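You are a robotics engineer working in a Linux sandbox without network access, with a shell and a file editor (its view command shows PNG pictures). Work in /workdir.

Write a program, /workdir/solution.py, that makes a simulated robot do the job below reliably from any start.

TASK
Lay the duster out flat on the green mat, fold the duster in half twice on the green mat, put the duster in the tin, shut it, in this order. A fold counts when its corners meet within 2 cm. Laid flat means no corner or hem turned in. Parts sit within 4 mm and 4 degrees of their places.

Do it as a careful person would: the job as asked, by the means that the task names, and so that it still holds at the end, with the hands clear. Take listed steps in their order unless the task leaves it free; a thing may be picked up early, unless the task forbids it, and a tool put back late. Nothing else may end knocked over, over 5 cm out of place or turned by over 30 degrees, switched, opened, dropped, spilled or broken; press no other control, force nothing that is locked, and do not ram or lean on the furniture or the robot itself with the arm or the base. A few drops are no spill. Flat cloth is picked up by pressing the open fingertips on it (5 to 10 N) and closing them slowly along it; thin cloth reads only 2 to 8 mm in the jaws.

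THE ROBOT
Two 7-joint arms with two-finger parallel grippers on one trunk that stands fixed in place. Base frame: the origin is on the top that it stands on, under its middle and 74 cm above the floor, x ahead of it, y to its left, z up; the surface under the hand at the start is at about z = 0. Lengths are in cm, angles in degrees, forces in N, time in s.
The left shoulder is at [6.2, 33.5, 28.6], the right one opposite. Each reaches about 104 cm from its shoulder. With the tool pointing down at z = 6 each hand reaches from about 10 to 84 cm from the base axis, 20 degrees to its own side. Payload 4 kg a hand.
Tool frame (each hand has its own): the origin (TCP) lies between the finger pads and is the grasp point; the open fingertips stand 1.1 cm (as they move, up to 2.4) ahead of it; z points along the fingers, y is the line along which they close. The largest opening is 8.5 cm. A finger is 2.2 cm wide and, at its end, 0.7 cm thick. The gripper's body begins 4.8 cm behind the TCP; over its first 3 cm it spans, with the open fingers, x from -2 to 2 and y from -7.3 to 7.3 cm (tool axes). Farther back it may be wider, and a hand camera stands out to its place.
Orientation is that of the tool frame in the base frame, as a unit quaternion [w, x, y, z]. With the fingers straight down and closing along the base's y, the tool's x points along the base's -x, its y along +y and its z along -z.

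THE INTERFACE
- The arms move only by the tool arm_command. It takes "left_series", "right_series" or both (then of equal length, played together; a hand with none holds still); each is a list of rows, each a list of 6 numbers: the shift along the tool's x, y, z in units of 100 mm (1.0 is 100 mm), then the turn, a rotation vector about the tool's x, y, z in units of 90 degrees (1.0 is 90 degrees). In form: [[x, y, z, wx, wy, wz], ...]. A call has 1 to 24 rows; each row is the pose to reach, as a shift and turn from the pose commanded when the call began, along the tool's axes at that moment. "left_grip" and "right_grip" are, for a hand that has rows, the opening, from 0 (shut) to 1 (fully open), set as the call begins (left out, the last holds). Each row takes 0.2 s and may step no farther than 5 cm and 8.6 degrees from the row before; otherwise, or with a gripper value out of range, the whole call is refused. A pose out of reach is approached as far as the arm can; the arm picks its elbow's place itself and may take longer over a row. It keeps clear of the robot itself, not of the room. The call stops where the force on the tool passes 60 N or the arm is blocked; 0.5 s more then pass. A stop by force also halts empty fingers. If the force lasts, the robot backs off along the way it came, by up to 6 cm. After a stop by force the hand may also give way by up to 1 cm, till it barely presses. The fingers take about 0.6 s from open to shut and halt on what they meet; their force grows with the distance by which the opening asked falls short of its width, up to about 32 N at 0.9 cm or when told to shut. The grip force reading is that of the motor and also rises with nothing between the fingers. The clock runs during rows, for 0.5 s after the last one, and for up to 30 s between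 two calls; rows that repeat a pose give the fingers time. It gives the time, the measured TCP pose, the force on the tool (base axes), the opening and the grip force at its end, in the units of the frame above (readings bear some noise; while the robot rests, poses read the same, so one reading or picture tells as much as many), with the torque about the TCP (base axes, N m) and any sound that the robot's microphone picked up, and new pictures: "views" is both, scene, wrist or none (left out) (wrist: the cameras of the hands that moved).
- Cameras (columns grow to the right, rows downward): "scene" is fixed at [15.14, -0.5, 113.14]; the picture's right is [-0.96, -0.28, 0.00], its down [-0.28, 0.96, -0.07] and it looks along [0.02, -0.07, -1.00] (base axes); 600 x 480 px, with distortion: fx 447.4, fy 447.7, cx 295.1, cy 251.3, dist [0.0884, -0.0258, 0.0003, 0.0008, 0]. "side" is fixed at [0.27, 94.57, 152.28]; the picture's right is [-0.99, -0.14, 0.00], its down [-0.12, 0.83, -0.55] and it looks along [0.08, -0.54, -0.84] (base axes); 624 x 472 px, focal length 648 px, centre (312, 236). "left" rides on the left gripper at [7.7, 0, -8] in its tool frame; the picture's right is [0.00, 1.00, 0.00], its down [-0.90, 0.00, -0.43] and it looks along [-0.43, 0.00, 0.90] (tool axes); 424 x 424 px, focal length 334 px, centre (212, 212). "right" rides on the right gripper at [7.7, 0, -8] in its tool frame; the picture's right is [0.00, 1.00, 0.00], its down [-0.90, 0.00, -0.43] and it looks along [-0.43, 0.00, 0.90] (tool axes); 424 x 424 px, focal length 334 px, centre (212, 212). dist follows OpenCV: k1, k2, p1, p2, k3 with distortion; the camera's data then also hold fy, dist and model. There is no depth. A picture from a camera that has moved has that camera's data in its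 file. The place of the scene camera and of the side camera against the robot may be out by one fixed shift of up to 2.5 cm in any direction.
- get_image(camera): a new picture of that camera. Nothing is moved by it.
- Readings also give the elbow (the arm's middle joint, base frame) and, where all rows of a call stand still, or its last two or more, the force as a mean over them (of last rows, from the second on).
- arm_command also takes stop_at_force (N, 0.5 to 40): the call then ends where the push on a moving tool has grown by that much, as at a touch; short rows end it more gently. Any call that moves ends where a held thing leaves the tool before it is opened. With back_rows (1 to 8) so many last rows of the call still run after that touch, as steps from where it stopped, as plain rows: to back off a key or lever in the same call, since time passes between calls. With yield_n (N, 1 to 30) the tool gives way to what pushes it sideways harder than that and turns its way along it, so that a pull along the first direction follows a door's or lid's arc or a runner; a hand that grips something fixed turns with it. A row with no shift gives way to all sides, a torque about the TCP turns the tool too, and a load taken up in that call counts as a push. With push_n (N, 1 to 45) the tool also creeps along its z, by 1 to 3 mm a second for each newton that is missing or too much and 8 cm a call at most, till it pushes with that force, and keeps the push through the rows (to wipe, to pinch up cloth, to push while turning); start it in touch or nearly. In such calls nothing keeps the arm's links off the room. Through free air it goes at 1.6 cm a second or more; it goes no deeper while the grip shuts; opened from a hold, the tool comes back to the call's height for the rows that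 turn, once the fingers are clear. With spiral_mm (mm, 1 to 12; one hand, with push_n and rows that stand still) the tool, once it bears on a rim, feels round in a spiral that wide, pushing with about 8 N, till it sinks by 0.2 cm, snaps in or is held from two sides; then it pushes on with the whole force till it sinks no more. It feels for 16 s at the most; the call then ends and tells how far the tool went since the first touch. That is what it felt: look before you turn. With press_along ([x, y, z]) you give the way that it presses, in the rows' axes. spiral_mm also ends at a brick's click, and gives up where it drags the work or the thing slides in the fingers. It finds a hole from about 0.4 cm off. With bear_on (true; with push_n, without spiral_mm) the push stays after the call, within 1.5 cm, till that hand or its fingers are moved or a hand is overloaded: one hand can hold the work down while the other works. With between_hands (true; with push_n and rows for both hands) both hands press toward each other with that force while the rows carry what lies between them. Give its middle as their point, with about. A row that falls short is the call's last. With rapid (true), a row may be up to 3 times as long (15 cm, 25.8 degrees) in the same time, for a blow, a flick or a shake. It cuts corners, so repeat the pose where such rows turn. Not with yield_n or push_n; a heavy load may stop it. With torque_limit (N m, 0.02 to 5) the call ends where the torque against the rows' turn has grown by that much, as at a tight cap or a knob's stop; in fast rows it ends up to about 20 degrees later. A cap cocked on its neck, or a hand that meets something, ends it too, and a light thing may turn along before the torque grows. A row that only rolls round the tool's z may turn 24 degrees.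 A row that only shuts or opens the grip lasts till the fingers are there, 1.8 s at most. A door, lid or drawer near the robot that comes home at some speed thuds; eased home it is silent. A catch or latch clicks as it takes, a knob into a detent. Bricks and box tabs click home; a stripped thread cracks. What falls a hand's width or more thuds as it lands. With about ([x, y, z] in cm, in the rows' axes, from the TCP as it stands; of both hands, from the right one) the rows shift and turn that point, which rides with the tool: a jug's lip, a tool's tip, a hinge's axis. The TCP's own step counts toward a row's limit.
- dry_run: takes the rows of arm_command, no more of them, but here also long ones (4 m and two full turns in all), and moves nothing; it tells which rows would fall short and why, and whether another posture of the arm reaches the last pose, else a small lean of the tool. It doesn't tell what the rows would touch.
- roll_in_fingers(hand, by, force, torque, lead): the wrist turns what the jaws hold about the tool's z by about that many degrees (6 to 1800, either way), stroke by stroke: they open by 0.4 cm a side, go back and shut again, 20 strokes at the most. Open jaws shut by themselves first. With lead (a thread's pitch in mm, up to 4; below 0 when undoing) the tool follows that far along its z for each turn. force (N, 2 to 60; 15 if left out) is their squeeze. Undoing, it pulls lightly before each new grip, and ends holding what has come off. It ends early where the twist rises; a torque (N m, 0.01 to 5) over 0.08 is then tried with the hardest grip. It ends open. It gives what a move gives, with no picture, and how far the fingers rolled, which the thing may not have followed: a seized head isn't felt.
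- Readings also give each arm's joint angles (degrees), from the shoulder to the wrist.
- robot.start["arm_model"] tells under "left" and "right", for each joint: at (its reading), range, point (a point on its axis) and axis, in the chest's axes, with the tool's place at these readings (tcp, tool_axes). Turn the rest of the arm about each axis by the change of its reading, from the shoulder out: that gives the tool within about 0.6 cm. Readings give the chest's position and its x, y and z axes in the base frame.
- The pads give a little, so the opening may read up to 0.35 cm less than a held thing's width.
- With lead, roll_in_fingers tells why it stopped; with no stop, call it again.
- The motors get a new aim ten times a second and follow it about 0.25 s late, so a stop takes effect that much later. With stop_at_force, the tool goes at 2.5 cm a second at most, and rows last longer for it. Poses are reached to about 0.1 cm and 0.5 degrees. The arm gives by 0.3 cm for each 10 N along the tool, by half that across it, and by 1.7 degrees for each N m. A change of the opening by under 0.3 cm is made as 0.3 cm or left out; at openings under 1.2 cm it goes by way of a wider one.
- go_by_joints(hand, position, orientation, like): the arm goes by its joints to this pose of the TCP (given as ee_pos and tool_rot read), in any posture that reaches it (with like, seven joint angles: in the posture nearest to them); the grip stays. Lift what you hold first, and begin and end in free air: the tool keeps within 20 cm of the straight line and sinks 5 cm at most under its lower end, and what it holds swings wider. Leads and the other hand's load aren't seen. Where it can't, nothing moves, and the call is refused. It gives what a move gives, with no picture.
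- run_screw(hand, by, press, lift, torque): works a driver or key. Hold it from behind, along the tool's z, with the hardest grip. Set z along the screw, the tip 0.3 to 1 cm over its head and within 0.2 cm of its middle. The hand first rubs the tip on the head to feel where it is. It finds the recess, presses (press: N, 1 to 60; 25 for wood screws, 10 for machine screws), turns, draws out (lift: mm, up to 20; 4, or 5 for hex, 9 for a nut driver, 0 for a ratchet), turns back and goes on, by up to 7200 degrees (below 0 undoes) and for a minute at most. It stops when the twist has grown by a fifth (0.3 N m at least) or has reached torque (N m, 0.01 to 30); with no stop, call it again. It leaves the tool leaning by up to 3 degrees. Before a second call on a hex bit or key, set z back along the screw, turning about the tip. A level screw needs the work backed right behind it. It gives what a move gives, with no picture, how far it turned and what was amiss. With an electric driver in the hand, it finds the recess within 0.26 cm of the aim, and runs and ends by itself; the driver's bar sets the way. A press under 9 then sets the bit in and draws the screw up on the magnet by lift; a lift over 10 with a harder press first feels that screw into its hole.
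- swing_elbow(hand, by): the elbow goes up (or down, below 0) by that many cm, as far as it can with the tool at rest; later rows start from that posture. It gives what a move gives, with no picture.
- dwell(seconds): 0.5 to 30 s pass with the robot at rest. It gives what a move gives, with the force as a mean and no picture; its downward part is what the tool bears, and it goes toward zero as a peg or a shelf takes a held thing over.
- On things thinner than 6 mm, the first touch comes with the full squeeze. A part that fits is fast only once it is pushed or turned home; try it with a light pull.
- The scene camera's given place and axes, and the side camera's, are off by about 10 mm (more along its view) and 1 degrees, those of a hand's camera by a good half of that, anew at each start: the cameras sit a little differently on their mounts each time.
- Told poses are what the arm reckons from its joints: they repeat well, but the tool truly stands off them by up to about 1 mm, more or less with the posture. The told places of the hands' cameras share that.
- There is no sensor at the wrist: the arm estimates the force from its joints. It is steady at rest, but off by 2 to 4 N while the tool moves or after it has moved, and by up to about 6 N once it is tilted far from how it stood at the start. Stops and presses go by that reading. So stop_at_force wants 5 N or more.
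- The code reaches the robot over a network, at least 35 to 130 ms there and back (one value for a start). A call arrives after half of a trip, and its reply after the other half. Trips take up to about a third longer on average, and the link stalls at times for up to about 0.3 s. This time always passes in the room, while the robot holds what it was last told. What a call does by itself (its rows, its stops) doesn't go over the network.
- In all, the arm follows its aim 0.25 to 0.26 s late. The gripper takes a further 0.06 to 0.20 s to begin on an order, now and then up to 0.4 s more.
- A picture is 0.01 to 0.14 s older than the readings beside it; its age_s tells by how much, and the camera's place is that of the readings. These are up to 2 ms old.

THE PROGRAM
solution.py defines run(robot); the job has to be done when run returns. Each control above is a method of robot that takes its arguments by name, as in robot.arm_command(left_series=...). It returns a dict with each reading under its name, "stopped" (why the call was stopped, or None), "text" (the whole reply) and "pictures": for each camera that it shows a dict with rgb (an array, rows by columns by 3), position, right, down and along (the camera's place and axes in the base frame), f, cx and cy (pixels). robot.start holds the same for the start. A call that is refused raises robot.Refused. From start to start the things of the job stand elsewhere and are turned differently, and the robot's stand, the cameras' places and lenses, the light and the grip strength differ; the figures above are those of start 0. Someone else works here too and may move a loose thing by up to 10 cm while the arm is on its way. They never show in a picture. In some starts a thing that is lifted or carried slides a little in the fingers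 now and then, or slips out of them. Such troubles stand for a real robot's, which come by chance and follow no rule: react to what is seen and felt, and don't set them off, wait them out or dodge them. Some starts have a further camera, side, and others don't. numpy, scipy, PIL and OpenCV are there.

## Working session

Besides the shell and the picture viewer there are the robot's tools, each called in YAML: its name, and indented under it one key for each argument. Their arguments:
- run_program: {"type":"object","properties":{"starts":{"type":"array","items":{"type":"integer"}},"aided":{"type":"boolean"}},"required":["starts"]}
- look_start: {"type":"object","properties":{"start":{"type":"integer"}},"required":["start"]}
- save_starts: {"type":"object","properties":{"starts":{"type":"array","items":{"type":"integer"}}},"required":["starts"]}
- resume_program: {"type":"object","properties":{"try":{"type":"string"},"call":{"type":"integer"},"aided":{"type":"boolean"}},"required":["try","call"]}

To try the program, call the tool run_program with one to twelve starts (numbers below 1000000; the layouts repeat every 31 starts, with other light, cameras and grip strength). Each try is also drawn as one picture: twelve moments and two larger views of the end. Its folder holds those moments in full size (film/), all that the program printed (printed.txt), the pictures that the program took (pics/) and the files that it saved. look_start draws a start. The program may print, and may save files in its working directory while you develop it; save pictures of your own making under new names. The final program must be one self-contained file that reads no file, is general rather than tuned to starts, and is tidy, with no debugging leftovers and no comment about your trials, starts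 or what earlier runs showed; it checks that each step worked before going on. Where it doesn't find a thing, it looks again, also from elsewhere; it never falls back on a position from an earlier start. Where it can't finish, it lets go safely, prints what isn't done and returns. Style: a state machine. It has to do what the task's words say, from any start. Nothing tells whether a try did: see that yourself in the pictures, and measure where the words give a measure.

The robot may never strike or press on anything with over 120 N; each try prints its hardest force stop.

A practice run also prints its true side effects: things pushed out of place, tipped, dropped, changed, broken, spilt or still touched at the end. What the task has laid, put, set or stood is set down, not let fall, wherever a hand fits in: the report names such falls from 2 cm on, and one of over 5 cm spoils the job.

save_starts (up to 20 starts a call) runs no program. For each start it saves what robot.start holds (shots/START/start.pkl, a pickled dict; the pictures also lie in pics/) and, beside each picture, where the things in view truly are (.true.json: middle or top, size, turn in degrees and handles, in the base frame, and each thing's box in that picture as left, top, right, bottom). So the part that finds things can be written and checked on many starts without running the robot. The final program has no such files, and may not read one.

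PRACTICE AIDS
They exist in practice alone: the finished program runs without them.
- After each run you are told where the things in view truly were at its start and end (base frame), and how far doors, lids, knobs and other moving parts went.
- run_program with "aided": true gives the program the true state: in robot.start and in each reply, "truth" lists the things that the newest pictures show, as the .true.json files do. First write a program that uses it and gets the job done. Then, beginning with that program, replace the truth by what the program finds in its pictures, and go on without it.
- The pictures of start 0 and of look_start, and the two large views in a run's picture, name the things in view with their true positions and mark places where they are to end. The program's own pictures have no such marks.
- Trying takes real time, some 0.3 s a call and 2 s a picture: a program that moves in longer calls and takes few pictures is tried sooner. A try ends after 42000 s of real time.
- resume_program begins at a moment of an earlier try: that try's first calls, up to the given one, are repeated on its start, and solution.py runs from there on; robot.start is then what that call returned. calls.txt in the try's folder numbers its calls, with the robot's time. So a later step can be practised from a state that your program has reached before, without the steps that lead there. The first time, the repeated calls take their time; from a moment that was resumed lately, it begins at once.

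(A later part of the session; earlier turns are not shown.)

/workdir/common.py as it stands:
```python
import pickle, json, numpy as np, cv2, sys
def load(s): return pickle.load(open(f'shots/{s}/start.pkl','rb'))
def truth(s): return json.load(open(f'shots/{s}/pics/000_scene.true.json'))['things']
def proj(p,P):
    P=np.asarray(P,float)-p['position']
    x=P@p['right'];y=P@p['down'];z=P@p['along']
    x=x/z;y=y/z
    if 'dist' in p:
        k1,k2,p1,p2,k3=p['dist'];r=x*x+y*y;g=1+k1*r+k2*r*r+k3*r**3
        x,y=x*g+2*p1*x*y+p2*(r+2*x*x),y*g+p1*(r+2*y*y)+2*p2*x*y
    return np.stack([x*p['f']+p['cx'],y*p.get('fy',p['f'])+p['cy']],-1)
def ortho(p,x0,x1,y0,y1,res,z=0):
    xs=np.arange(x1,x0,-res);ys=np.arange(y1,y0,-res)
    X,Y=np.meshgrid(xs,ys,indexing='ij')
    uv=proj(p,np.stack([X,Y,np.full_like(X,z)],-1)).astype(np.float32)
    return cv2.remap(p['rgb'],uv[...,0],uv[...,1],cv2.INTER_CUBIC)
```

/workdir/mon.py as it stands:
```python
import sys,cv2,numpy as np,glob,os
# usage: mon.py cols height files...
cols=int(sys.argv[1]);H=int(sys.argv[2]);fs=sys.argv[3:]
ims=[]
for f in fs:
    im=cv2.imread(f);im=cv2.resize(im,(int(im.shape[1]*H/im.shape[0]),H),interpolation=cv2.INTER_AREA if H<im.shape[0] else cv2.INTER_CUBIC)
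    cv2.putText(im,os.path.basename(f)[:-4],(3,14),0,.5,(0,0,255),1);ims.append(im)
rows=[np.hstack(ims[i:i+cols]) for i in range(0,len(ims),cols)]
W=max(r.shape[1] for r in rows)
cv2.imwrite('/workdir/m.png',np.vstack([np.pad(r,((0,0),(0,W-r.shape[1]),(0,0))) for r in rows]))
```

run_program:
  starts: [3,0,2,16]
  aided: true

```text
start 3: the program ran to its end; ended at 24 s after 19 calls; force stops 0; side effects: none; picture: runs/005_start3/film.png
truly, at the start (base frame, cm): duster middle [9.8, -16.3, 1.7], its own corners [[6.0, -12.4, 0.1], [7.4, -27.2, 0.3], [13.6, -26.5, 0.1], [16.1, -3.4, 0.2]], 40% lying open; green mat top [15.0, 17.0, 0.2], turned -90.0 degrees; tin top [40.0, -9.5, 0.4], turned 107.0 degrees; tin middle [40.0, -9.5, 2.5], turned 107.0 degrees; tin lid middle [31.8, -34.5, 1.8], turned 77.0 degrees
truly, at the end (base frame, cm): duster middle [9.7, -16.3, 1.7], its own corners [[6.0, -12.4, 0.1], [7.4, -27.2, 0.3], [13.6, -26.5, 0.1], [15.3, -3.0, 0.2]], 40% lying open; green mat top [15.0, 17.0, 0.2], turned -90.0 degrees; tin top [40.0, -9.5, 0.4], turned 107.0 degrees; tin middle [40.0, -9.5, 2.5], turned 107.0 degrees; tin lid middle [31.8, -34.5, 1.8], turned 77.0 degrees; yellow scrap tray middle [8.0, 45.5, 1.3], turned -90.0 degrees
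0.0, 0.0, 0.0, 0.0, 0.0]} 5 every row is in reach
DRY {'left': [12.0, 0.0, 0.0, 0.0, 20.0, 0.0]} 5 every row is in reach
DRY {'left': [10.0, 0.0, 0.0, 0.0, 30.0, 0.0]} 5 every row is in reach
DRY {'left': [12.0, -26.0, 0.0, 90.0, 0.0, 0.0]} 7 left hand would fall short: row 5, 6, 7 (row 5: the arm would meet the other arm; short by 3.1 cm and 21.0 degrees; no clear posture reaches the last pose from here; it does with the tool turned by [0.0, 15.0, 0.0] degrees about the base axes)
DRY {'left': [8.0, -24.0, 0.0, 90.0, 9.0, 23.0]} 7 every row is in reach
DRY {'left': [4.0, -24.0, 0.0, 90.0, 9.0, 23.0]} 7 every row is in reach
DRY {'left': [17.0, 31.0, 0.0, 0.0, 35.0, 0.0]} 5 every row is in reach
DRY {'left': [0.0, 18.0, 0.0, 270.0, -0.0, -25.0]} 5 every row is in reach
[2] near t=15.4 real=39 stop=None
    l [15.6, -5.18, 3.28] F [1.1, -1.3, 1.8] w 3.4 0.1 q [55.4, 38.2, -11.9, 119.2, -20.0, 23.1, 69.7]
    r [35.59, -30.6, 28.23] F [0.4, 0.6, -0.6] w 8.52 0.1 q [-50.6, 37.1, -94.4, 102.8, 33.2, 90.9, 23.0]
[3] press t=16.6 real=45 stop=None
    l [15.51, -5.18, 2.93] F [1.1, -0.6, 1.2] w 3.4 0.0 q [55.4, 38.7, -12.1, 119.4, -20.0, 22.3, 69.7]
    r [35.59, -30.6, 28.23] F [0.5, 0.7, -0.6] w 8.52 0.0 q [-50.6, 37.1, -94.3, 102.8, 33.2, 90.9, 23.0]
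[4] shut t=18.0 real=54 stop=None
    l [15.5, -5.27, 2.68] F [0.5, -1.4, 2.4] w 0.0 26.8 q [55.4, 39.1, -12.2, 119.2, -19.8, 22.1, 69.9]
    r [35.59, -30.6, 28.23] F [0.4, 0.8, -0.5] w 8.52 0.0 q [-50.6, 37.1, -94.3, 102.8, 33.2, 90.9, 23.0]
[5]  t=21.2 real=64 stop=None
    l [29.98, 18.08, 7.34] F [0.1, -0.4, 0.3] w 0.0 26.5 q [34.2, 22.8, 3.2, 134.8, -3.4, 22.6, 87.8]
    r [35.6, -30.59, 28.23] F [0.4, 0.8, -0.5] w 8.52 0.1 q [-50.6, 37.1, -94.3, 102.8, 33.2, 90.9, 23.0]
    TRUTH {'centre': [9.7, -16.3, 1.7], 'top_z': 5.2, 'own_corners': [[6.0, -12.4, 0.1], [7.4, -27.2, 0.3], [13.6, -26.5, 0.1], [15.3, -3.0, 0.2]], 'lies_open': 0.4}
[6]  t=23.6 real=70 stop=None
    l [29.97, 18.05, 7.33] F [0.1, -0.5, 0.2] w 0.0 26.8 q [34.4, 22.8, 3.4, 134.8, -3.3, 22.6, 87.6]
    r [21.95, -12.03, 22.4] F [-0.7, 1.1, 0.0] w 8.52 0.1 q [-21.7, 22.6, -93.6, 121.6, 25.6, 62.6, 5.1]
    TRUTH {'centre': [9.7, -16.3, 1.7], 'top_z': 5.2, 'own_corners': [[6.0, -12.4, 0.1], [7.4, -27.2, 0.3], [13.6, -26.5, 0.1], [15.3, -3.0, 0.2]], 'lies_open': 0.4}
[7] image side
    TRUTH {'centre': [9.7, -16.3, 1.7], 'top_z': 5.2, 'own_corners': [[6.0, -12.4, 0.1], [7.4, -27.2, 0.3], [13.6, -26.5, 0.1], [15.3, -3.0, 0.2]], 'lies_open': 0.4}

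start 0: the program ran to its end; ended at 23 s after 19 calls; force stops 0; side effects: pc cloth is still touched; picture: runs/005_start0/film.png
truly, at the start (base frame, cm): duster middle [10.2, -13.2, 2.0], its own corners [[6.0, -10.5, 0.1], [10.5, -23.5, 0.1], [14.7, -23.5, 0.1], [12.4, -1.9, 0.3]], 33% lying open; green mat top [15.0, 17.0, 0.2], turned -90.0 degrees; tin top [44.9, -7.2, 0.4], turned 54.0 degrees; tin middle [44.9, -7.2, 2.5], turned 54.0 degrees; tin lid middle [33.5, -42.2, 1.8], turned 7.0 degrees
truly, at the end (base frame, cm): duster middle [24.7, 7.7, 2.5], its own corners [[18.6, 4.2, 0.3], [17.8, -6.6, 0.1], [31.3, -3.3, 0.2], [30.6, 21.2, 5.8]], 46% lying open; green mat top [15.0, 17.0, 0.2], turned -90.0 degrees; tin top [44.9, -7.2, 0.4], turned 54.0 degrees; tin middle [44.9, -7.2, 2.5], turned 54.0 degrees; tin lid middle [33.5, -42.2, 1.8], turned 7.0 degrees; new screen middle [24.0, 46.5, 1.3], turned -90.0 degrees; screen rest middle [23.5, 46.5, 0.6], turned -90.0 degrees; yellow scrap tray middle [8.0, 45.5, 1.3], turned -90.0 degrees
.0, 0.0, 0.0]} 5 every row is in reach
DRY {'left': [12.0, 0.0, 0.0, 0.0, 20.0, 0.0]} 5 every row is in reach
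DRY {'left': [10.0, 0.0, 0.0, 0.0, 30.0, 0.0]} 5 every row is in reach
DRY {'left': [12.0, -26.0, 0.0, 90.0, 0.0, 0.0]} 7 left hand would fall short: row 5, 6, 7 (row 5: the arm would meet the other arm; short by 2.9 cm and 20.0 degrees; no clear posture reaches the last pose from here; it does with the tool turned by [0.0, 15.0, 0.0] degrees about the base axes)
DRY {'left': [8.0, -24.0, 0.0, 90.0, 9.0, 23.0]} 7 every row is in reach
DRY {'left': [4.0, -24.0, 0.0, 90.0, 9.0, 23.0]} 7 every row is in reach
DRY {'left': [17.0, 31.0, 0.0, 0.0, 35.0, 0.0]} 5 every row is in reach
DRY {'left': [0.0, 18.0, 0.0, 270.0, -0.0, -25.0]} 5 every row is in reach
[2] near t=14.1 real=38 stop=None
    l [12.47, -3.68, 3.28] F [0.2, 1.6, 0.6] w 3.44 0.0 q [53.3, 37.9, -19.4, 123.6, -10.0, 18.4, 42.1]
    r [35.64, -31.95, 31.74] F [-0.7, -2.5, 1.1] w 8.52 0.1 q [-61.4, 31.7, -102.0, 102.5, 32.2, 89.8, 23.9]
[3] press t=15.3 real=47 stop=None
    l [12.35, -3.75, 2.96] F [0.6, 1.9, 4.0] w 3.44 0.1 q [53.8, 38.3, -19.2, 123.7, -10.0, 17.6, 41.8]
    r [35.64, -31.95, 31.74] F [-0.6, -2.5, 1.2] w 8.52 0.0 q [-61.4, 31.7, -102.0, 102.5, 32.2, 89.8, 23.9]
[4] shut t=17.2 real=63 stop=None
    l [12.25, -3.75, 2.8] F [1.3, 3.3, 4.8] w 0.24 32.1 q [53.8, 38.7, -19.3, 123.5, -10.0, 17.7, 41.7]
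    r [35.64, -31.95, 31.74] F [-0.6, -2.6, 1.3] w 8.52 0.1 q [-61.4, 31.7, -102.0, 102.5, 32.2, 89.8, 23.9]
[5]  t=20.2 real=95 stop=None
    l [30.07, 17.96, 7.16] F [1.9, 0.0, 1.2] w 0.24 31.4 q [26.6, 23.5, -6.5, 134.6, 6.8, 22.1, 62.2]
    r [35.64, -31.95, 31.73] F [-0.6, -2.4, 1.2] w 8.52 0.0 q [-61.5, 31.7, -102.0, 102.5, 32.2, 89.8, 23.9]
    TRUTH {'centre': [24.7, 7.7, 2.5], 'top_z': 7.8, 'own_corners': [[18.6, 4.2, 0.3], [17.8, -6.6, 0.1], [31.3, -3.3, 0.2], [30.7, 21.2, 5.8]], 'lies_open': 0.46}
[6]  t=22.6 real=121 stop=None
    l [30.05, 17.92, 7.17] F [1.7, 0.0, 1.3] w 0.24 31.9 q [26.8, 23.4, -6.4, 134.7, 6.8, 22.1, 62.1]
    r [22.05, -11.98, 22.45] F [0.1, -1.5, -0.2] w 8.52 0.1 q [-22.3, 19.1, -90.8, 121.4, 22.1, 60.9, 10.0]
    TRUTH {'centre': [24.7, 7.7, 2.5], 'top_z': 7.8, 'own_corners': [[18.6, 4.2, 0.3], [17.8, -6.6, 0.1], [31.3, -3.3, 0.2], [30.6, 21.2, 5.8]], 'lies_open': 0.46}
[7] image side
    TRUTH {'centre': [24.7, 7.7, 2.5], 'top_z': 7.8, 'own_corners': [[18.6, 4.2, 0.3], [17.8, -6.6, 0.1], [31.3, -3.3, 0.2], [30.6, 21.2, 5.8]], 'lies_open': 0.46}

start 2: the program ran to its end; ended at 27 s after 19 calls; force stops 0; side effects: pc cloth is still touched; picture: runs/005_start2/film.png
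truly, at the start (base frame, cm): duster middle [5.7, -14.9, 1.7], its own corners [[2.1, -11.6, 0.1], [3.3, -24.8, 0.1], [6.3, -25.8, 1.2], [14.4, -6.0, 0.1]], 36% lying open; green mat top [15.0, 17.0, 0.2], turned -90.0 degrees; tin top [42.1, -11.9, 0.4], turned -159.0 degrees; tin middle [42.1, -11.9, 2.5], turned -159.0 degrees; tin lid middle [27.0, -42.7, 1.8], turned 136.0 degrees
truly, at the end (base frame, cm): duster middle [22.5, 7.9, 1.8], its own corners [[15.7, 5.1, 1.4], [10.6, -1.3, 0.4], [32.5, -2.0, 0.3], [32.0, 21.1, 2.3]], 45% lying open; green mat top [15.0, 17.0, 0.2], turned -90.0 degrees; tin top [42.1, -11.9, 0.4], turned -159.0 degrees; tin middle [42.1, -11.9, 2.5], turned -159.0 degrees; tin lid middle [27.0, -42.7, 1.8], turned 136.0 degrees; screen rest middle [23.5, 46.5, 0.6], turned -90.0 degrees; yellow scrap tray middle [8.0, 45.5, 1.3], turned -90.0 degrees
0.0, 0.0]} 5 every row is in reach
DRY {'left': [12.0, 0.0, 0.0, 0.0, 20.0, 0.0]} 5 every row is in reach
DRY {'left': [10.0, 0.0, 0.0, 0.0, 30.0, 0.0]} 5 every row is in reach
DRY {'left': [12.0, -26.0, 0.0, 90.0, 0.0, 0.0]} 7 left hand would fall short: row 5, 6, 7 (row 5: the arm would meet the other arm; short by 3.1 cm and 21.0 degrees; no clear posture reaches the last pose from here; it does with the tool turned by [0.0, 15.0, 0.0] degrees about the base axes)
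DRY {'left': [8.0, -24.0, 0.0, 90.0, 9.0, 23.0]} 7 every row is in reach
DRY {'left': [4.0, -24.0, 0.0, 90.0, 9.0, 23.0]} 7 every row is in reach
DRY {'left': [17.0, 31.0, 0.0, 0.0, 35.0, 0.0]} 5 every row is in reach
DRY {'left': [0.0, 18.0, 0.0, 270.0, -0.0, -25.0]} 5 every row is in reach
[2] near t=14.4 real=40 stop=None
    l [13.28, -7.36, 3.33] F [1.1, -0.2, -0.6] w 3.44 0.0 q [58.6, 39.1, -13.6, 117.0, -16.5, 23.1, 80.9]
    r [37.23, -30.06, 29.29] F [-0.7, -1.4, -0.3] w 8.51 0.0 q [-51.8, 38.3, -99.8, 102.8, 37.2, 90.5, 25.2]
[3] press t=15.5 real=47 stop=None
    l [13.21, -7.43, 2.68] F [1.5, -0.8, 0.9] w 3.44 0.1 q [58.7, 40.0, -13.8, 117.1, -16.5, 22.0, 80.9]
    r [37.22, -30.06, 29.29] F [-0.8, -1.2, -0.3] w 8.51 0.1 q [-51.8, 38.3, -99.8, 102.8, 37.2, 90.5, 25.2]
[4] shut t=21.2 real=103 stop=None
    l [13.11, -7.5, 2.77] F [1.6, 0.3, 6.8] w 0.67 7.7 q [59.0, 39.9, -13.7, 116.9, -16.4, 22.3, 80.5]
    r [37.22, -30.06, 29.29] F [-0.8, -1.3, -0.3] w 8.51 0.0 q [-51.8, 38.3, -99.8, 102.8, 37.2, 90.5, 25.2]
[5]  t=24.5 real=138 stop=None
    l [29.97, 18.09, 7.05] F [0.3, 0.7, 0.6] w 0.2 33.7 q [31.0, 23.3, -0.7, 135.1, 0.6, 21.6, 102.1]
    r [37.23, -30.06, 29.28] F [-0.8, -1.2, -0.3] w 8.51 0.1 q [-51.8, 38.3, -99.8, 102.8, 37.2, 90.5, 25.2]
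    TRUTH {'centre': [22.5, 7.9, 1.9], 'top_z': 6.1, 'own_corners': [[15.7, 5.1, 1.4], [10.6, -1.4, 0.4], [32.4, -2.1, 0.3], [32.0, 21.1, 2.3]], 'lies_open': 0.45}
[6]  t=26.9 real=160 stop=None
    l [29.98, 18.07, 7.06] F [0.9, 1.1, -0.3] w 0.2 33.4 q [31.3, 23.3, -0.5, 135.0, 0.7, 21.6, 101.9]
    r [21.95, -11.99, 22.45] F [-3.1, -1.0, 0.1] w 8.51 0.1 q [-21.9, 23.8, -95.0, 121.7, 26.7, 63.0, 3.5]
    TRUTH {'centre': [22.5, 7.9, 1.8], 'top_z': 6.1, 'own_corners': [[15.7, 5.1, 1.4], [10.6, -1.3, 0.4], [32.5, -2.0, 0.3], [32.0, 21.1, 2.3]], 'lies_open': 0.45}
[7] image side
    TRUTH {'centre': [22.5, 7.9, 1.8], 'top_z': 6.1, 'own_corners': [[15.7, 5.1, 1.4], [10.6, -1.3, 0.4], [32.5, -2.0, 0.3], [32.0, 21.1, 2.3]], 'lies_open': 0.45}

start 16: the program ran to its end; ended at 24 s after 19 calls; force stops 0; side effects: none; picture: runs/005_start16/film.png
truly, at the start (base frame, cm): duster middle [6.5, -16.4, 1.9], its own corners [[2.0, -12.1, 0.1], [3.5, -24.8, 0.2], [3.7, -22.7, 0.3], [14.1, -4.4, 0.2]], 27% lying open; green mat top [15.0, 17.0, 0.2], turned -90.0 degrees; tin top [37.9, -13.7, 0.4], turned 18.0 degrees; tin middle [37.9, -13.7, 2.5], turned 18.0 degrees; tin lid middle [34.2, -42.9, 1.8], turned 23.0 degrees
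truly, at the end (base frame, cm): duster middle [6.4, -16.3, 1.9], its own corners [[1.7, -12.3, 0.1], [3.5, -24.8, 0.2], [3.8, -22.6, 0.3], [13.0, -3.6, 0.1]], 28% lying open; green mat top [15.0, 17.0, 0.2], turned -90.0 degrees; tin top [37.9, -13.7, 0.4], turned 18.0 degrees; tin middle [37.9, -13.7, 2.5], turned 18.0 degrees; tin lid middle [34.2, -42.9, 1.8], turned 23.0 degrees; new screen middle [24.0, 46.5, 1.3], turned -90.0 degrees; screen rest middle [23.5, 46.5, 0.6], turned -90.0 degrees; yellow scrap tray middle [8.0, 45.5, 1.3], turned -90.0 degrees
, 0.0, 0.0]} 5 every row is in reach
DRY {'left': [12.0, 0.0, 0.0, 0.0, 20.0, 0.0]} 5 every row is in reach
DRY {'left': [10.0, 0.0, 0.0, 0.0, 30.0, 0.0]} 5 every row is in reach
DRY {'left': [12.0, -26.0, 0.0, 90.0, 0.0, 0.0]} 7 left hand would fall short: row 5, 6, 7 (row 5: the arm would meet the other arm; short by 3.1 cm and 21.0 degrees; no clear posture reaches the last pose from here; it does with the tool turned by [0.0, 15.0, 0.0] degrees about the base axes)
DRY {'left': [8.0, -24.0, 0.0, 90.0, 9.0, 23.0]} 7 every row is in reach
DRY {'left': [4.0, -24.0, 0.0, 90.0, 9.0, 23.0]} 7 every row is in reach
DRY {'left': [17.0, 31.0, 0.0, 0.0, 35.0, 0.0]} 5 every row is in reach
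DRY {'left': [0.0, 18.0, 0.0, 270.0, -0.0, -25.0]} 5 every row is in reach
[2] near t=14.8 real=36 stop=None
    l [13.44, -6.06, 3.3] F [0.7, -0.7, 1.6] w 3.38 0.0 q [57.2, 38.6, -14.5, 118.9, -15.4, 22.1, 68.0]
    r [36.25, -29.59, 26.88] F [-1.2, -0.1, 0.5] w 8.51 0.1 q [-47.3, 41.4, -94.8, 102.9, 35.7, 91.2, 15.9]
[3] press t=16.0 real=43 stop=None
    l [13.35, -6.1, 2.92] F [0.1, -1.1, 2.7] w 3.38 0.1 q [57.3, 39.1, -14.6, 119.0, -15.3, 21.4, 68.0]
    r [36.25, -29.58, 26.88] F [-1.3, -0.1, 0.5] w 8.51 0.2 q [-47.3, 41.4, -94.8, 102.9, 35.7, 91.2, 15.9]
[4] shut t=18.0 real=57 stop=None
    l [13.25, -6.12, 2.67] F [-0.8, -0.3, 7.6] w 0.0 29.3 q [57.5, 39.4, -14.6, 119.1, -15.3, 20.8, 67.9]
    r [36.25, -29.58, 26.88] F [-1.3, 0.0, 0.5] w 8.51 0.0 q [-47.3, 41.4, -94.8, 102.9, 35.7, 91.2, 15.9]
[5]  t=21.1 real=69 stop=None
    l [30.03, 18.04, 7.07] F [-0.7, -1.6, 1.6] w 0.0 28.6 q [29.7, 23.4, -1.7, 134.8, 0.2, 21.8, 90.9]
    r [36.25, -29.58, 26.87] F [-1.3, 0.0, 0.5] w 8.51 0.2 q [-47.3, 41.4, -94.8, 103.0, 35.7, 91.2, 15.9]
    TRUTH {'centre': [6.4, -16.3, 1.9], 'top_z': 5.3, 'own_corners': [[1.7, -12.3, 0.1], [3.5, -24.8, 0.2], [3.8, -22.6, 0.3], [13.0, -3.6, 0.1]], 'lies_open': 0.28}
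[6]  t=23.3 real=75 stop=None
    l [30.03, 18.0, 7.08] F [-0.7, -1.6, 1.7] w 0.0 28.6 q [30.2, 23.4, -1.4, 134.8, 0.4, 21.9, 90.4]
    r [21.95, -12.03, 22.43] F [-0.3, -1.4, 1.1] w 8.51 0.0 q [-20.2, 27.1, -96.6, 121.6, 29.8, 65.2, -0.9]
    TRUTH {'centre': [6.4, -16.3, 1.9], 'top_z': 5.3, 'own_corners': [[1.7, -12.3, 0.1], [3.5, -24.8, 0.2], [3.8, -22.6, 0.3], [13.0, -3.6, 0.1]], 'lies_open': 0.28}
[7] image side
    TRUTH {'centre': [6.4, -16.3, 1.9], 'top_z': 5.3, 'own_corners': [[1.7, -12.3, 0.1], [3.5, -24.8, 0.2], [3.8, -22.6, 0.3], [13.0, -3.6, 0.1]], 'lies_open': 0.28}
```

```bash
cd /workdir; grep -e DRY -e REF -A0 runs/005_start3/printed.txt | head -4 | cut -c1-330; for s in 3 0 2 16; do grep -A2 joints runs/005_start$s/printed.txt | grep -v '^    l' | cut -c1-150; done; cd runs; python3 ../mon.py 3 400 $(ls 005_start0/pics/*.png | grep -v /000 | grep -v left) $(ls 005_start2/pics/*.png | grep -v /000| grep -v left)
```

```text
DRY {'left': [3.0, 0.0, 0.0, 270.0, 0.0, 0.0]} 4 left hand would fall short: row 2, 3, 4 (row 2: the arm would meet the robot's body; short by 2.2 cm and 0.0 degrees; no clear posture reaches the last pose from here)
DRY {'left': [10.0, 0.0, 0.0, 270.0, 0.0, 0.0]} 4 left hand would fall short: row 4 (row 4: the arm would meet the robot's body; short by 3.8 cm and 0.0 degrees; no clear posture reaches the last pose from here)
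DRY {'left': [12.0, 0.0, 0.0, 270.0, 0.0, 0.0]} 3 every row is in reach
DRY {'left': [14.0, 0.0, 0.0, 0.0, 0.0, 0.0]} 5 every row is in reach
[0] joints t=9.0 real=18 stop=stopped (right hand): the arm was blocked (upper arm on something outside); the commanded pose is now the measured one
    r [35.6, -30.62, 28.24] F [0.4, 0.6, -0.4] w 8.52 0.1 q [-50.6, 37.0, -94.3, 102.8, 33.2, 90.9, 23.0]
[0] joints t=8.4 real=18 stop=stopped (right hand): the arm was blocked (upper arm on something outside); the commanded pose is now the measured one
    r [35.64, -31.94, 31.74] F [-0.5, -2.4, 1.2] w 8.52 0.1 q [-61.4, 31.6, -102.0, 102.5, 32.2, 89.8, 23.9]
[0] joints t=8.7 real=20 stop=stopped (right hand): the arm was blocked (upper arm on something outside); the commanded pose is now the measured one
    r [37.22, -30.08, 29.29] F [-0.6, -1.4, -0.2] w 8.51 0.0 q [-51.9, 38.3, -99.8, 102.9, 37.2, 90.4, 25.1]
[0] joints t=8.0 real=18 stop=stopped (right hand): the arm was blocked (upper arm on something outside); the commanded pose is now the measured one
    r [36.23, -29.58, 26.88] F [-1.2, 0.0, 0.5] w 8.51 0.1 q [-47.3, 41.4, -94.9, 103.0, 35.7, 91.2, 15.9]
```

View /workdir/m.png

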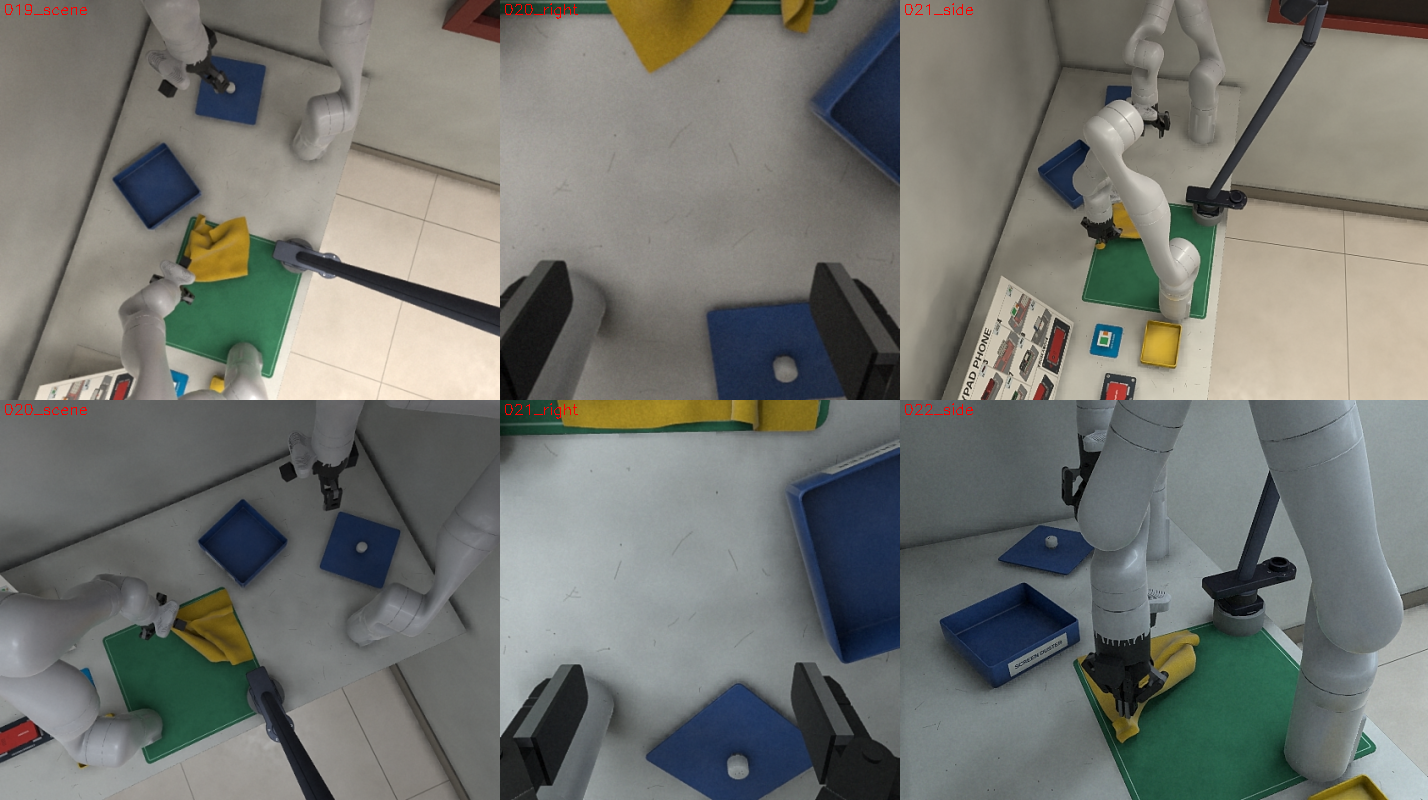

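```bash
cd /workdir; cat > t1.py <<'EOF'
from common import *
import itertools
def crop(p,P,half,W=420):
    uv=proj(p,P);s=p['f']/((P-p['position'])@p['along'])
    k=W/(2*half*s);M=np.array([[k,0,W/2-k*uv[0]],[0,k,W/2-k*uv[1]]])
    return cv2.warpAffine(p['rgb'][:,:,::-1],M,(W,W),flags=cv2.INTER_CUBIC)
ims=[]
for s,h in((3,'left'),(9,'left'),(6,'right'),(33,'right')):
    d=load(s);ims.append(crop(d['pictures']['side'],np.array(d[h+'_ee_pos'])+[0,0,12],18))
cv2.imwrite('m.png',np.hstack(ims))
# pole: triangulate by fitting dark pixels in side views
for s in (1,7): print(load(s)['arm_model']['right'])
EOF
python3 t1.py
```

```text
{'at': [35.19, 18.51, 67.52, 90.67, -17.26, 82.36, -146.38], 'range': [[-175.0, 175.0], [-126.0, 126.0], [-175.0, 175.0], [2.0, 145.0], [-175.0, 175.0], [-117.0, 117.0], [-175.0, 175.0]], 'point': [[6.0, -33.0, -12.83], [6.31, -33.44, 0.0], [12.14, -30.11, 19.95], [17.91, -25.74, 39.72], [35.44, -36.65, 36.77], [44.19, -42.44, 35.36], [44.21, -42.42, 18.62]], 'axis': [[0.0, 0.0, 1.0], [-0.5763, 0.8173, 0.0], [-0.2595, -0.183, -0.9483], [0.4958, 0.8174, -0.2934], [-0.8257, 0.5483, 0.1325], [0.5533, 0.833, 0.0007], [-0.0008, -0.0003, 1.0]], 'slides': [False, False, False, False, False, False, False], 'tcp': [44.23, -42.42, 4.41], 'tool_axes': [[-1.0, -0.0004, -0.0008], [-0.0004, 1.0, 0.0003], [0.0008, 0.0003, -1.0]]}
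{'at': [97.88, -20.36, 68.89, 102.83, 19.0, 85.13, 148.0], 'range': [[-175.0, 175.0], [-126.0, 126.0], [-175.0, 175.0], [2.0, 145.0], [-175.0, 175.0], [-117.0, 117.0], [-175.0, 175.0]], 'point': [[6.0, -33.0, -12.83], [6.53, -32.93, 0.0], [8.17, -40.09, 19.73], [8.87, -46.82, 39.66], [26.18, -35.31, 38.07], [35.13, -29.71, 37.16], [35.1, -29.7, 20.41]], 'axis': [[0.0, 0.0, 1.0], [-0.9906, -0.137, 0.0], [-0.0477, 0.3447, -0.9375], [-0.4766, 0.817, 0.3246], [-0.8453, -0.5273, 0.086], [-0.5293, 0.8484, 0.0002], [0.0011, 0.0005, 1.0]], 'slides': [False, False, False, False, False, False, False], 'tcp': [35.08, -29.71, 6.21], 'tool_axes': [[-1.0, 0.0008, 0.0011], [0.0008, 1.0, -0.0005], [-0.0011, -0.0005, -1.0]]}
```

View /workdir/m.png

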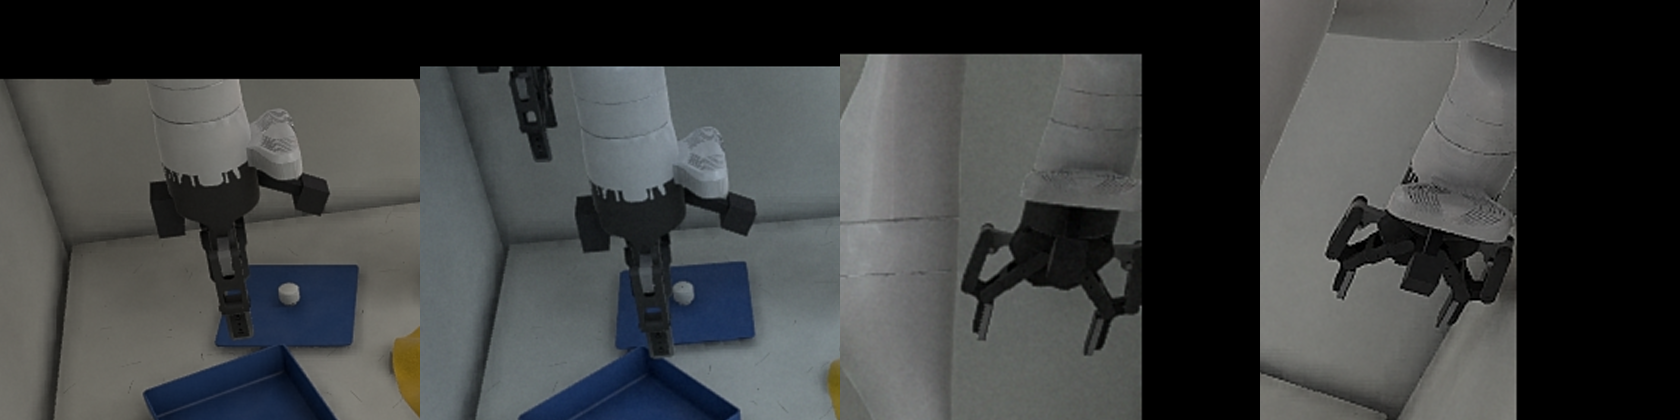

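```bash
cd /workdir; cat > t1.py <<'EOF'
from common import *
def hit(p,u,v,axis,val):
    d=p['along']+p['right']*(u-p['cx'])/p['f']+p['down']*(v-p['cy'])/p['f']
    return (p['position']+d*(val-p['position'][axis])/d[axis]).round(1)
p=load(1)['pictures']['side']
for uv in [(368,245),(441,80),(446,25),(428,38),(346,247),(400,253),(366,272)]: print(uv,hit(p,*uv,1,0))
p=load(0)['pictures']['side']
for uv in [(372,228),(484,52),(340,229),(409,236),(366,253)]: print(uv,hit(p,*uv,1,0))
p=load(2)['pictures']['side']
for uv in [(360,212),(408,195),(400,265),(430,135)]: print(uv,hit(p,*uv,1,0))
print([ (s,[k for k in load(s)['pictures']['left'] if k in('dist','fy')],load(s)['pictures']['left']['f'],load(s)['pictures']['left']['rgb'].shape[:2]) for s in range(0,40,4)])
p=load(1)['pictures']['side']
print('board',[hit(p,*uv,2,0) for uv in [(222,342),(160,455)]])
p=load(0)['pictures']['left'];print('far edge',hit(p,212,270,2,0))
p=load(0)['pictures']['right'];print('corner',hit(p,33,266,2,0))
EOF
python3 t1.py
cat > dev/core.py <<'EOF'
import numpy as np
import cv2
from scipy.optimize import least_squares
from scipy.spatial.transform import Rotation as Rot

# ---------------------------------------------------------------- geometry

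HANDS = ("left", "right")
OTHER = {"left": "right", "right": "left"}
SHOULDER = {"left": np.array([6.0, 33.0, 28.6]), "right": np.array([6.0, -33.0, 28.6])}
UPPER_ARM, FOREARM, WRIST_TO_TCP = 42.1, 31.5, 31.0
TCP_TO_TIP = 2.3
FULL_OPENING = 8.5
UP = np.array([0, 0, 1.0, 0, 0, 0])

# Balls that enclose the hand: x, y, z in the tool frame, and radius.
HAND_BALLS = np.array([
    [0, 1.8, 0.6, 1.3], [0, -1.8, 0.6, 1.3], [0, 2.4, -2.2, 1.7], [0, -2.4, -2.2, 1.7],
    [0, 4.6, -6.3, 2.5], [0, -4.6, -6.3, 2.5], [0, 0, -11, 4.4], [-4.2, 0, -10.5, 2.6],
    [7.9, 0, -9.3, 2.2], [4.8, 2.6, -15, 2.7], [4.8, -2.6, -15, 2.7],
    [0, 0, -17.5, 4.3], [0, 0, -24, 4.3], [0, 0, -31, 5.5]])

# The robot's fixed parts as rods: one end, other end, radius.
FIXED_RODS = [((6, 33, 0), (6, 33, 16), 4.8), ((6, -33, 0), (6, -33, 16), 4.8),
              ((6, 33, 16), (6, 33, 29), 6.2), ((6, -33, 16), (6, -33, 29), 6.2),
              ((0, 0, -1), (0, 0, 0), 5.6), ((3.4, 0, 9.5), (-8, 0, 9.5), 3.8),
              ((-1, 0, 10), (-24, 0, 90), 3.0)]


def unit(deg):
    return np.array([np.cos(np.radians(deg)), np.sin(np.radians(deg))])


def heading(v):
    return np.degrees(np.arctan2(v[1], v[0]))


def nearest(angle, to, period=360):
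    return to + (angle - to + period / 2) % period - period / 2


def dist(a, b):
    return float(np.linalg.norm(np.asarray(a, float) - b))


def pose(xy, z, yaw, lean=0.0, toward=0.0):
    """Fingertip place, heading of the hand's camera side, and lean of the hand's body."""
    return np.r_[xy[0], xy[1], z, yaw, lean * unit(toward)]


def lean_matrix(p):
    return Rot.from_rotvec(np.c_[-p[:, 5], p[:, 4], np.zeros(len(p))], degrees=True).as_matrix()


def frames(poses):
    """TCP places and tool rotations of poses."""
    p = np.atleast_2d(poses)
    turn = Rot.from_euler("z", p[:, 3:4], degrees=True).as_matrix() * [1, -1, -1]
    rot = lean_matrix(p) @ turn
    return p[:, :3] - TCP_TO_TIP * rot[:, :, 2], rot


def posture(hand, poses):
    """Elbow-up joint angles (degrees, signs of the left arm), elbows and wrists of poses."""
    tcp, rot = frames(poses)
    wrist = tcp - WRIST_TO_TCP * rot[:, :, 2]
    v = wrist - SHOULDER[hand]
    span = np.linalg.norm(v, axis=1)
    swing = np.arctan2(v[:, 1], v[:, 0])
    bend = np.arccos(np.clip((span**2 - UPPER_ARM**2 - FOREARM**2) / (2 * UPPER_ARM * FOREARM), -1, 1))
    lift = np.arccos(v[:, 2] / span) - np.arctan2(FOREARM * np.sin(bend), UPPER_ARM + FOREARM * np.cos(bend))
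    upper = Rot.from_euler("ZY", np.c_[swing, lift]).as_matrix()[:, :, 2]
    m = Rot.from_euler("ZY", np.c_[swing, lift + bend]).as_matrix().transpose(0, 2, 1) @ (rot * [-1, -1, 1])
    angles = np.c_[-swing, lift, 0 * lift, bend, np.arctan2(m[:, 1, 2], m[:, 0, 2]),
                   np.arccos(np.clip(m[:, 2, 2], -1, 1)), np.arctan2(m[:, 2, 1], -m[:, 2, 0])]
    return np.degrees(angles), SHOULDER[hand] + UPPER_ARM * upper, wrist


def joint_margin(hand, poses):
    """Degrees left to the nearest joint limit or awkward posture."""
    q = posture(hand, poses)[0]
    return np.min([143 - q[:, 3], q[:, 3] - 15, q[:, 5] - 8, 114 - q[:, 5],
                   170 - abs(q[:, 6]), 110 - abs(q[:, 4])], axis=0)


def arm_balls(hand, poses, elbow=None):
    """Centres (pose, ball, xyz) and radii of balls round the hand, forearm and upper arm."""
    tcp, rot = frames(poses)
    _, guess, wrist = posture(hand, poses)
    elbow = guess if elbow is None else np.atleast_2d(elbow)
    parts = [tcp[:, None] + np.einsum("nij,bj->nbi", rot, HAND_BALLS[:, :3]),
             np.stack([wrist + (elbow - wrist) * t for t in (0.25, 0.5, 0.75, 1)], 1),
             np.stack([elbow + (SHOULDER[hand] - elbow) * t for t in (0.2, 0.4, 0.6)], 1)]
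    return np.concatenate(parts, 1), np.r_[HAND_BALLS[:, 3], 4.5, 4.5, 5.5, 6.5, 6.0, 5.5, 5.5]


def rod_distance(points, a, b):
    a, ab = np.asarray(a, float), np.subtract(b, a)
    t = np.clip((points - a) @ ab / (ab @ ab), 0, 1)
    return np.linalg.norm(points - a - t[..., None] * ab, axis=-1)


def ball_gap(first, second):
    (a, ra), (b, rb) = first, second
    gaps = np.linalg.norm(a[:, :, None] - b[:, None], axis=-1) - ra[:, None] - rb
    return gaps.min(axis=(1, 2))


class Rect:
    """A rectangle that lies level, with the height of its top."""

    def __init__(self, centre, yaw, size, top=0.0):
        self.centre, self.yaw, self.top = np.array(centre[:2], float), float(yaw), top
        self.size = np.broadcast_to(np.asarray(size, float), 2)

    def axes(self):
        return np.array([unit(self.yaw), unit(self.yaw + 90)])

    def at(self, u, v):
        return self.centre + np.array([u, v]) @ self.axes()

    def corners(self):
        return np.array([self.at(*(self.size / 2 * s)) for s in ((1, 1), (-1, 1), (-1, -1), (1, -1))])

    def outside(self, xy):
        """Signed distance of points from the outline, below zero inside."""
        d = abs((np.asarray(xy)[..., :2] - self.centre) @ self.axes().T) - self.size / 2
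        return np.linalg.norm(np.maximum(d, 0), axis=-1) + np.minimum(d.max(axis=-1), 0)

    def gap(self, points):
        return np.hypot(np.maximum(self.outside(points), 0), np.maximum(points[..., 2] - self.top, 0))


def clearance(hand, poses, boxes=()):
    """Smallest gap of the arm to the table, the robot's fixed parts, its own upper arm and boxes."""
    centres, radii = arm_balls(hand, poses)
    n = len(HAND_BALLS)
    gaps = [(centres[:, 2:, 2] - radii[2:]).min(1) + 1.0,
            ball_gap((centres[:, :n - 1], radii[:n - 1]), (centres[:, -3:], radii[-3:]))]
    gaps += [(rod_distance(centres[:, :-2], a, b) - r - radii[:-2]).min(1) for a, b, r in FIXED_RODS]
    gaps += [(box.gap(centres) - radii).min(1) for box in boxes]
    return np.min(gaps, axis=0)
EOF
```

```text
(368, 245) [ 1.5  0.  13.8]
(441, 80) [-15.   0.  74.]
(446, 25) [-14.5   0.   88.8]
(428, 38) [-10.4   0.   85. ]
(346, 247) [ 8.8  0.  11.3]
(400, 253) [-9.2  0.  12.8]
(366, 272) [1.5 0.  2. ]
(372, 228) [-1.9  0.  13.5]
(484, 52) [-17.4  -0.   73.2]
(340, 229) [ 6.3  0.  11.4]
(409, 236) [-11.6   0.   11.9]
(366, 253) [-1.2  0.   1.1]
(360, 212) [ 9.8  0.  14.8]
(408, 195) [ 1.5  0.  15.8]
(400, 265) [1.6 0.  2.3]
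(430, 135) [-1.3  0.  25.5]
[(0, [], 333.7, (424, 424)), (4, [], 333.7, (424, 424)), (8, [], 333.7, (424, 424)), (12, [], 333.7, (424, 424)), (16, [], 333.7, (424, 424)), (20, [], 333.7, (424, 424)), (24, [], 333.7, (424, 424)), (28, [], 333.7, (424, 424)), (32, [], 333.7, (424, 424)), (36, [], 333.7, (424, 424))]
board [array([37.5, 41.5,  0. ]), array([38.1, 82.2,  0. ])]
far edge [63.1  5.4  0. ]
corner [ 63.2 -58.8   0. ]
```

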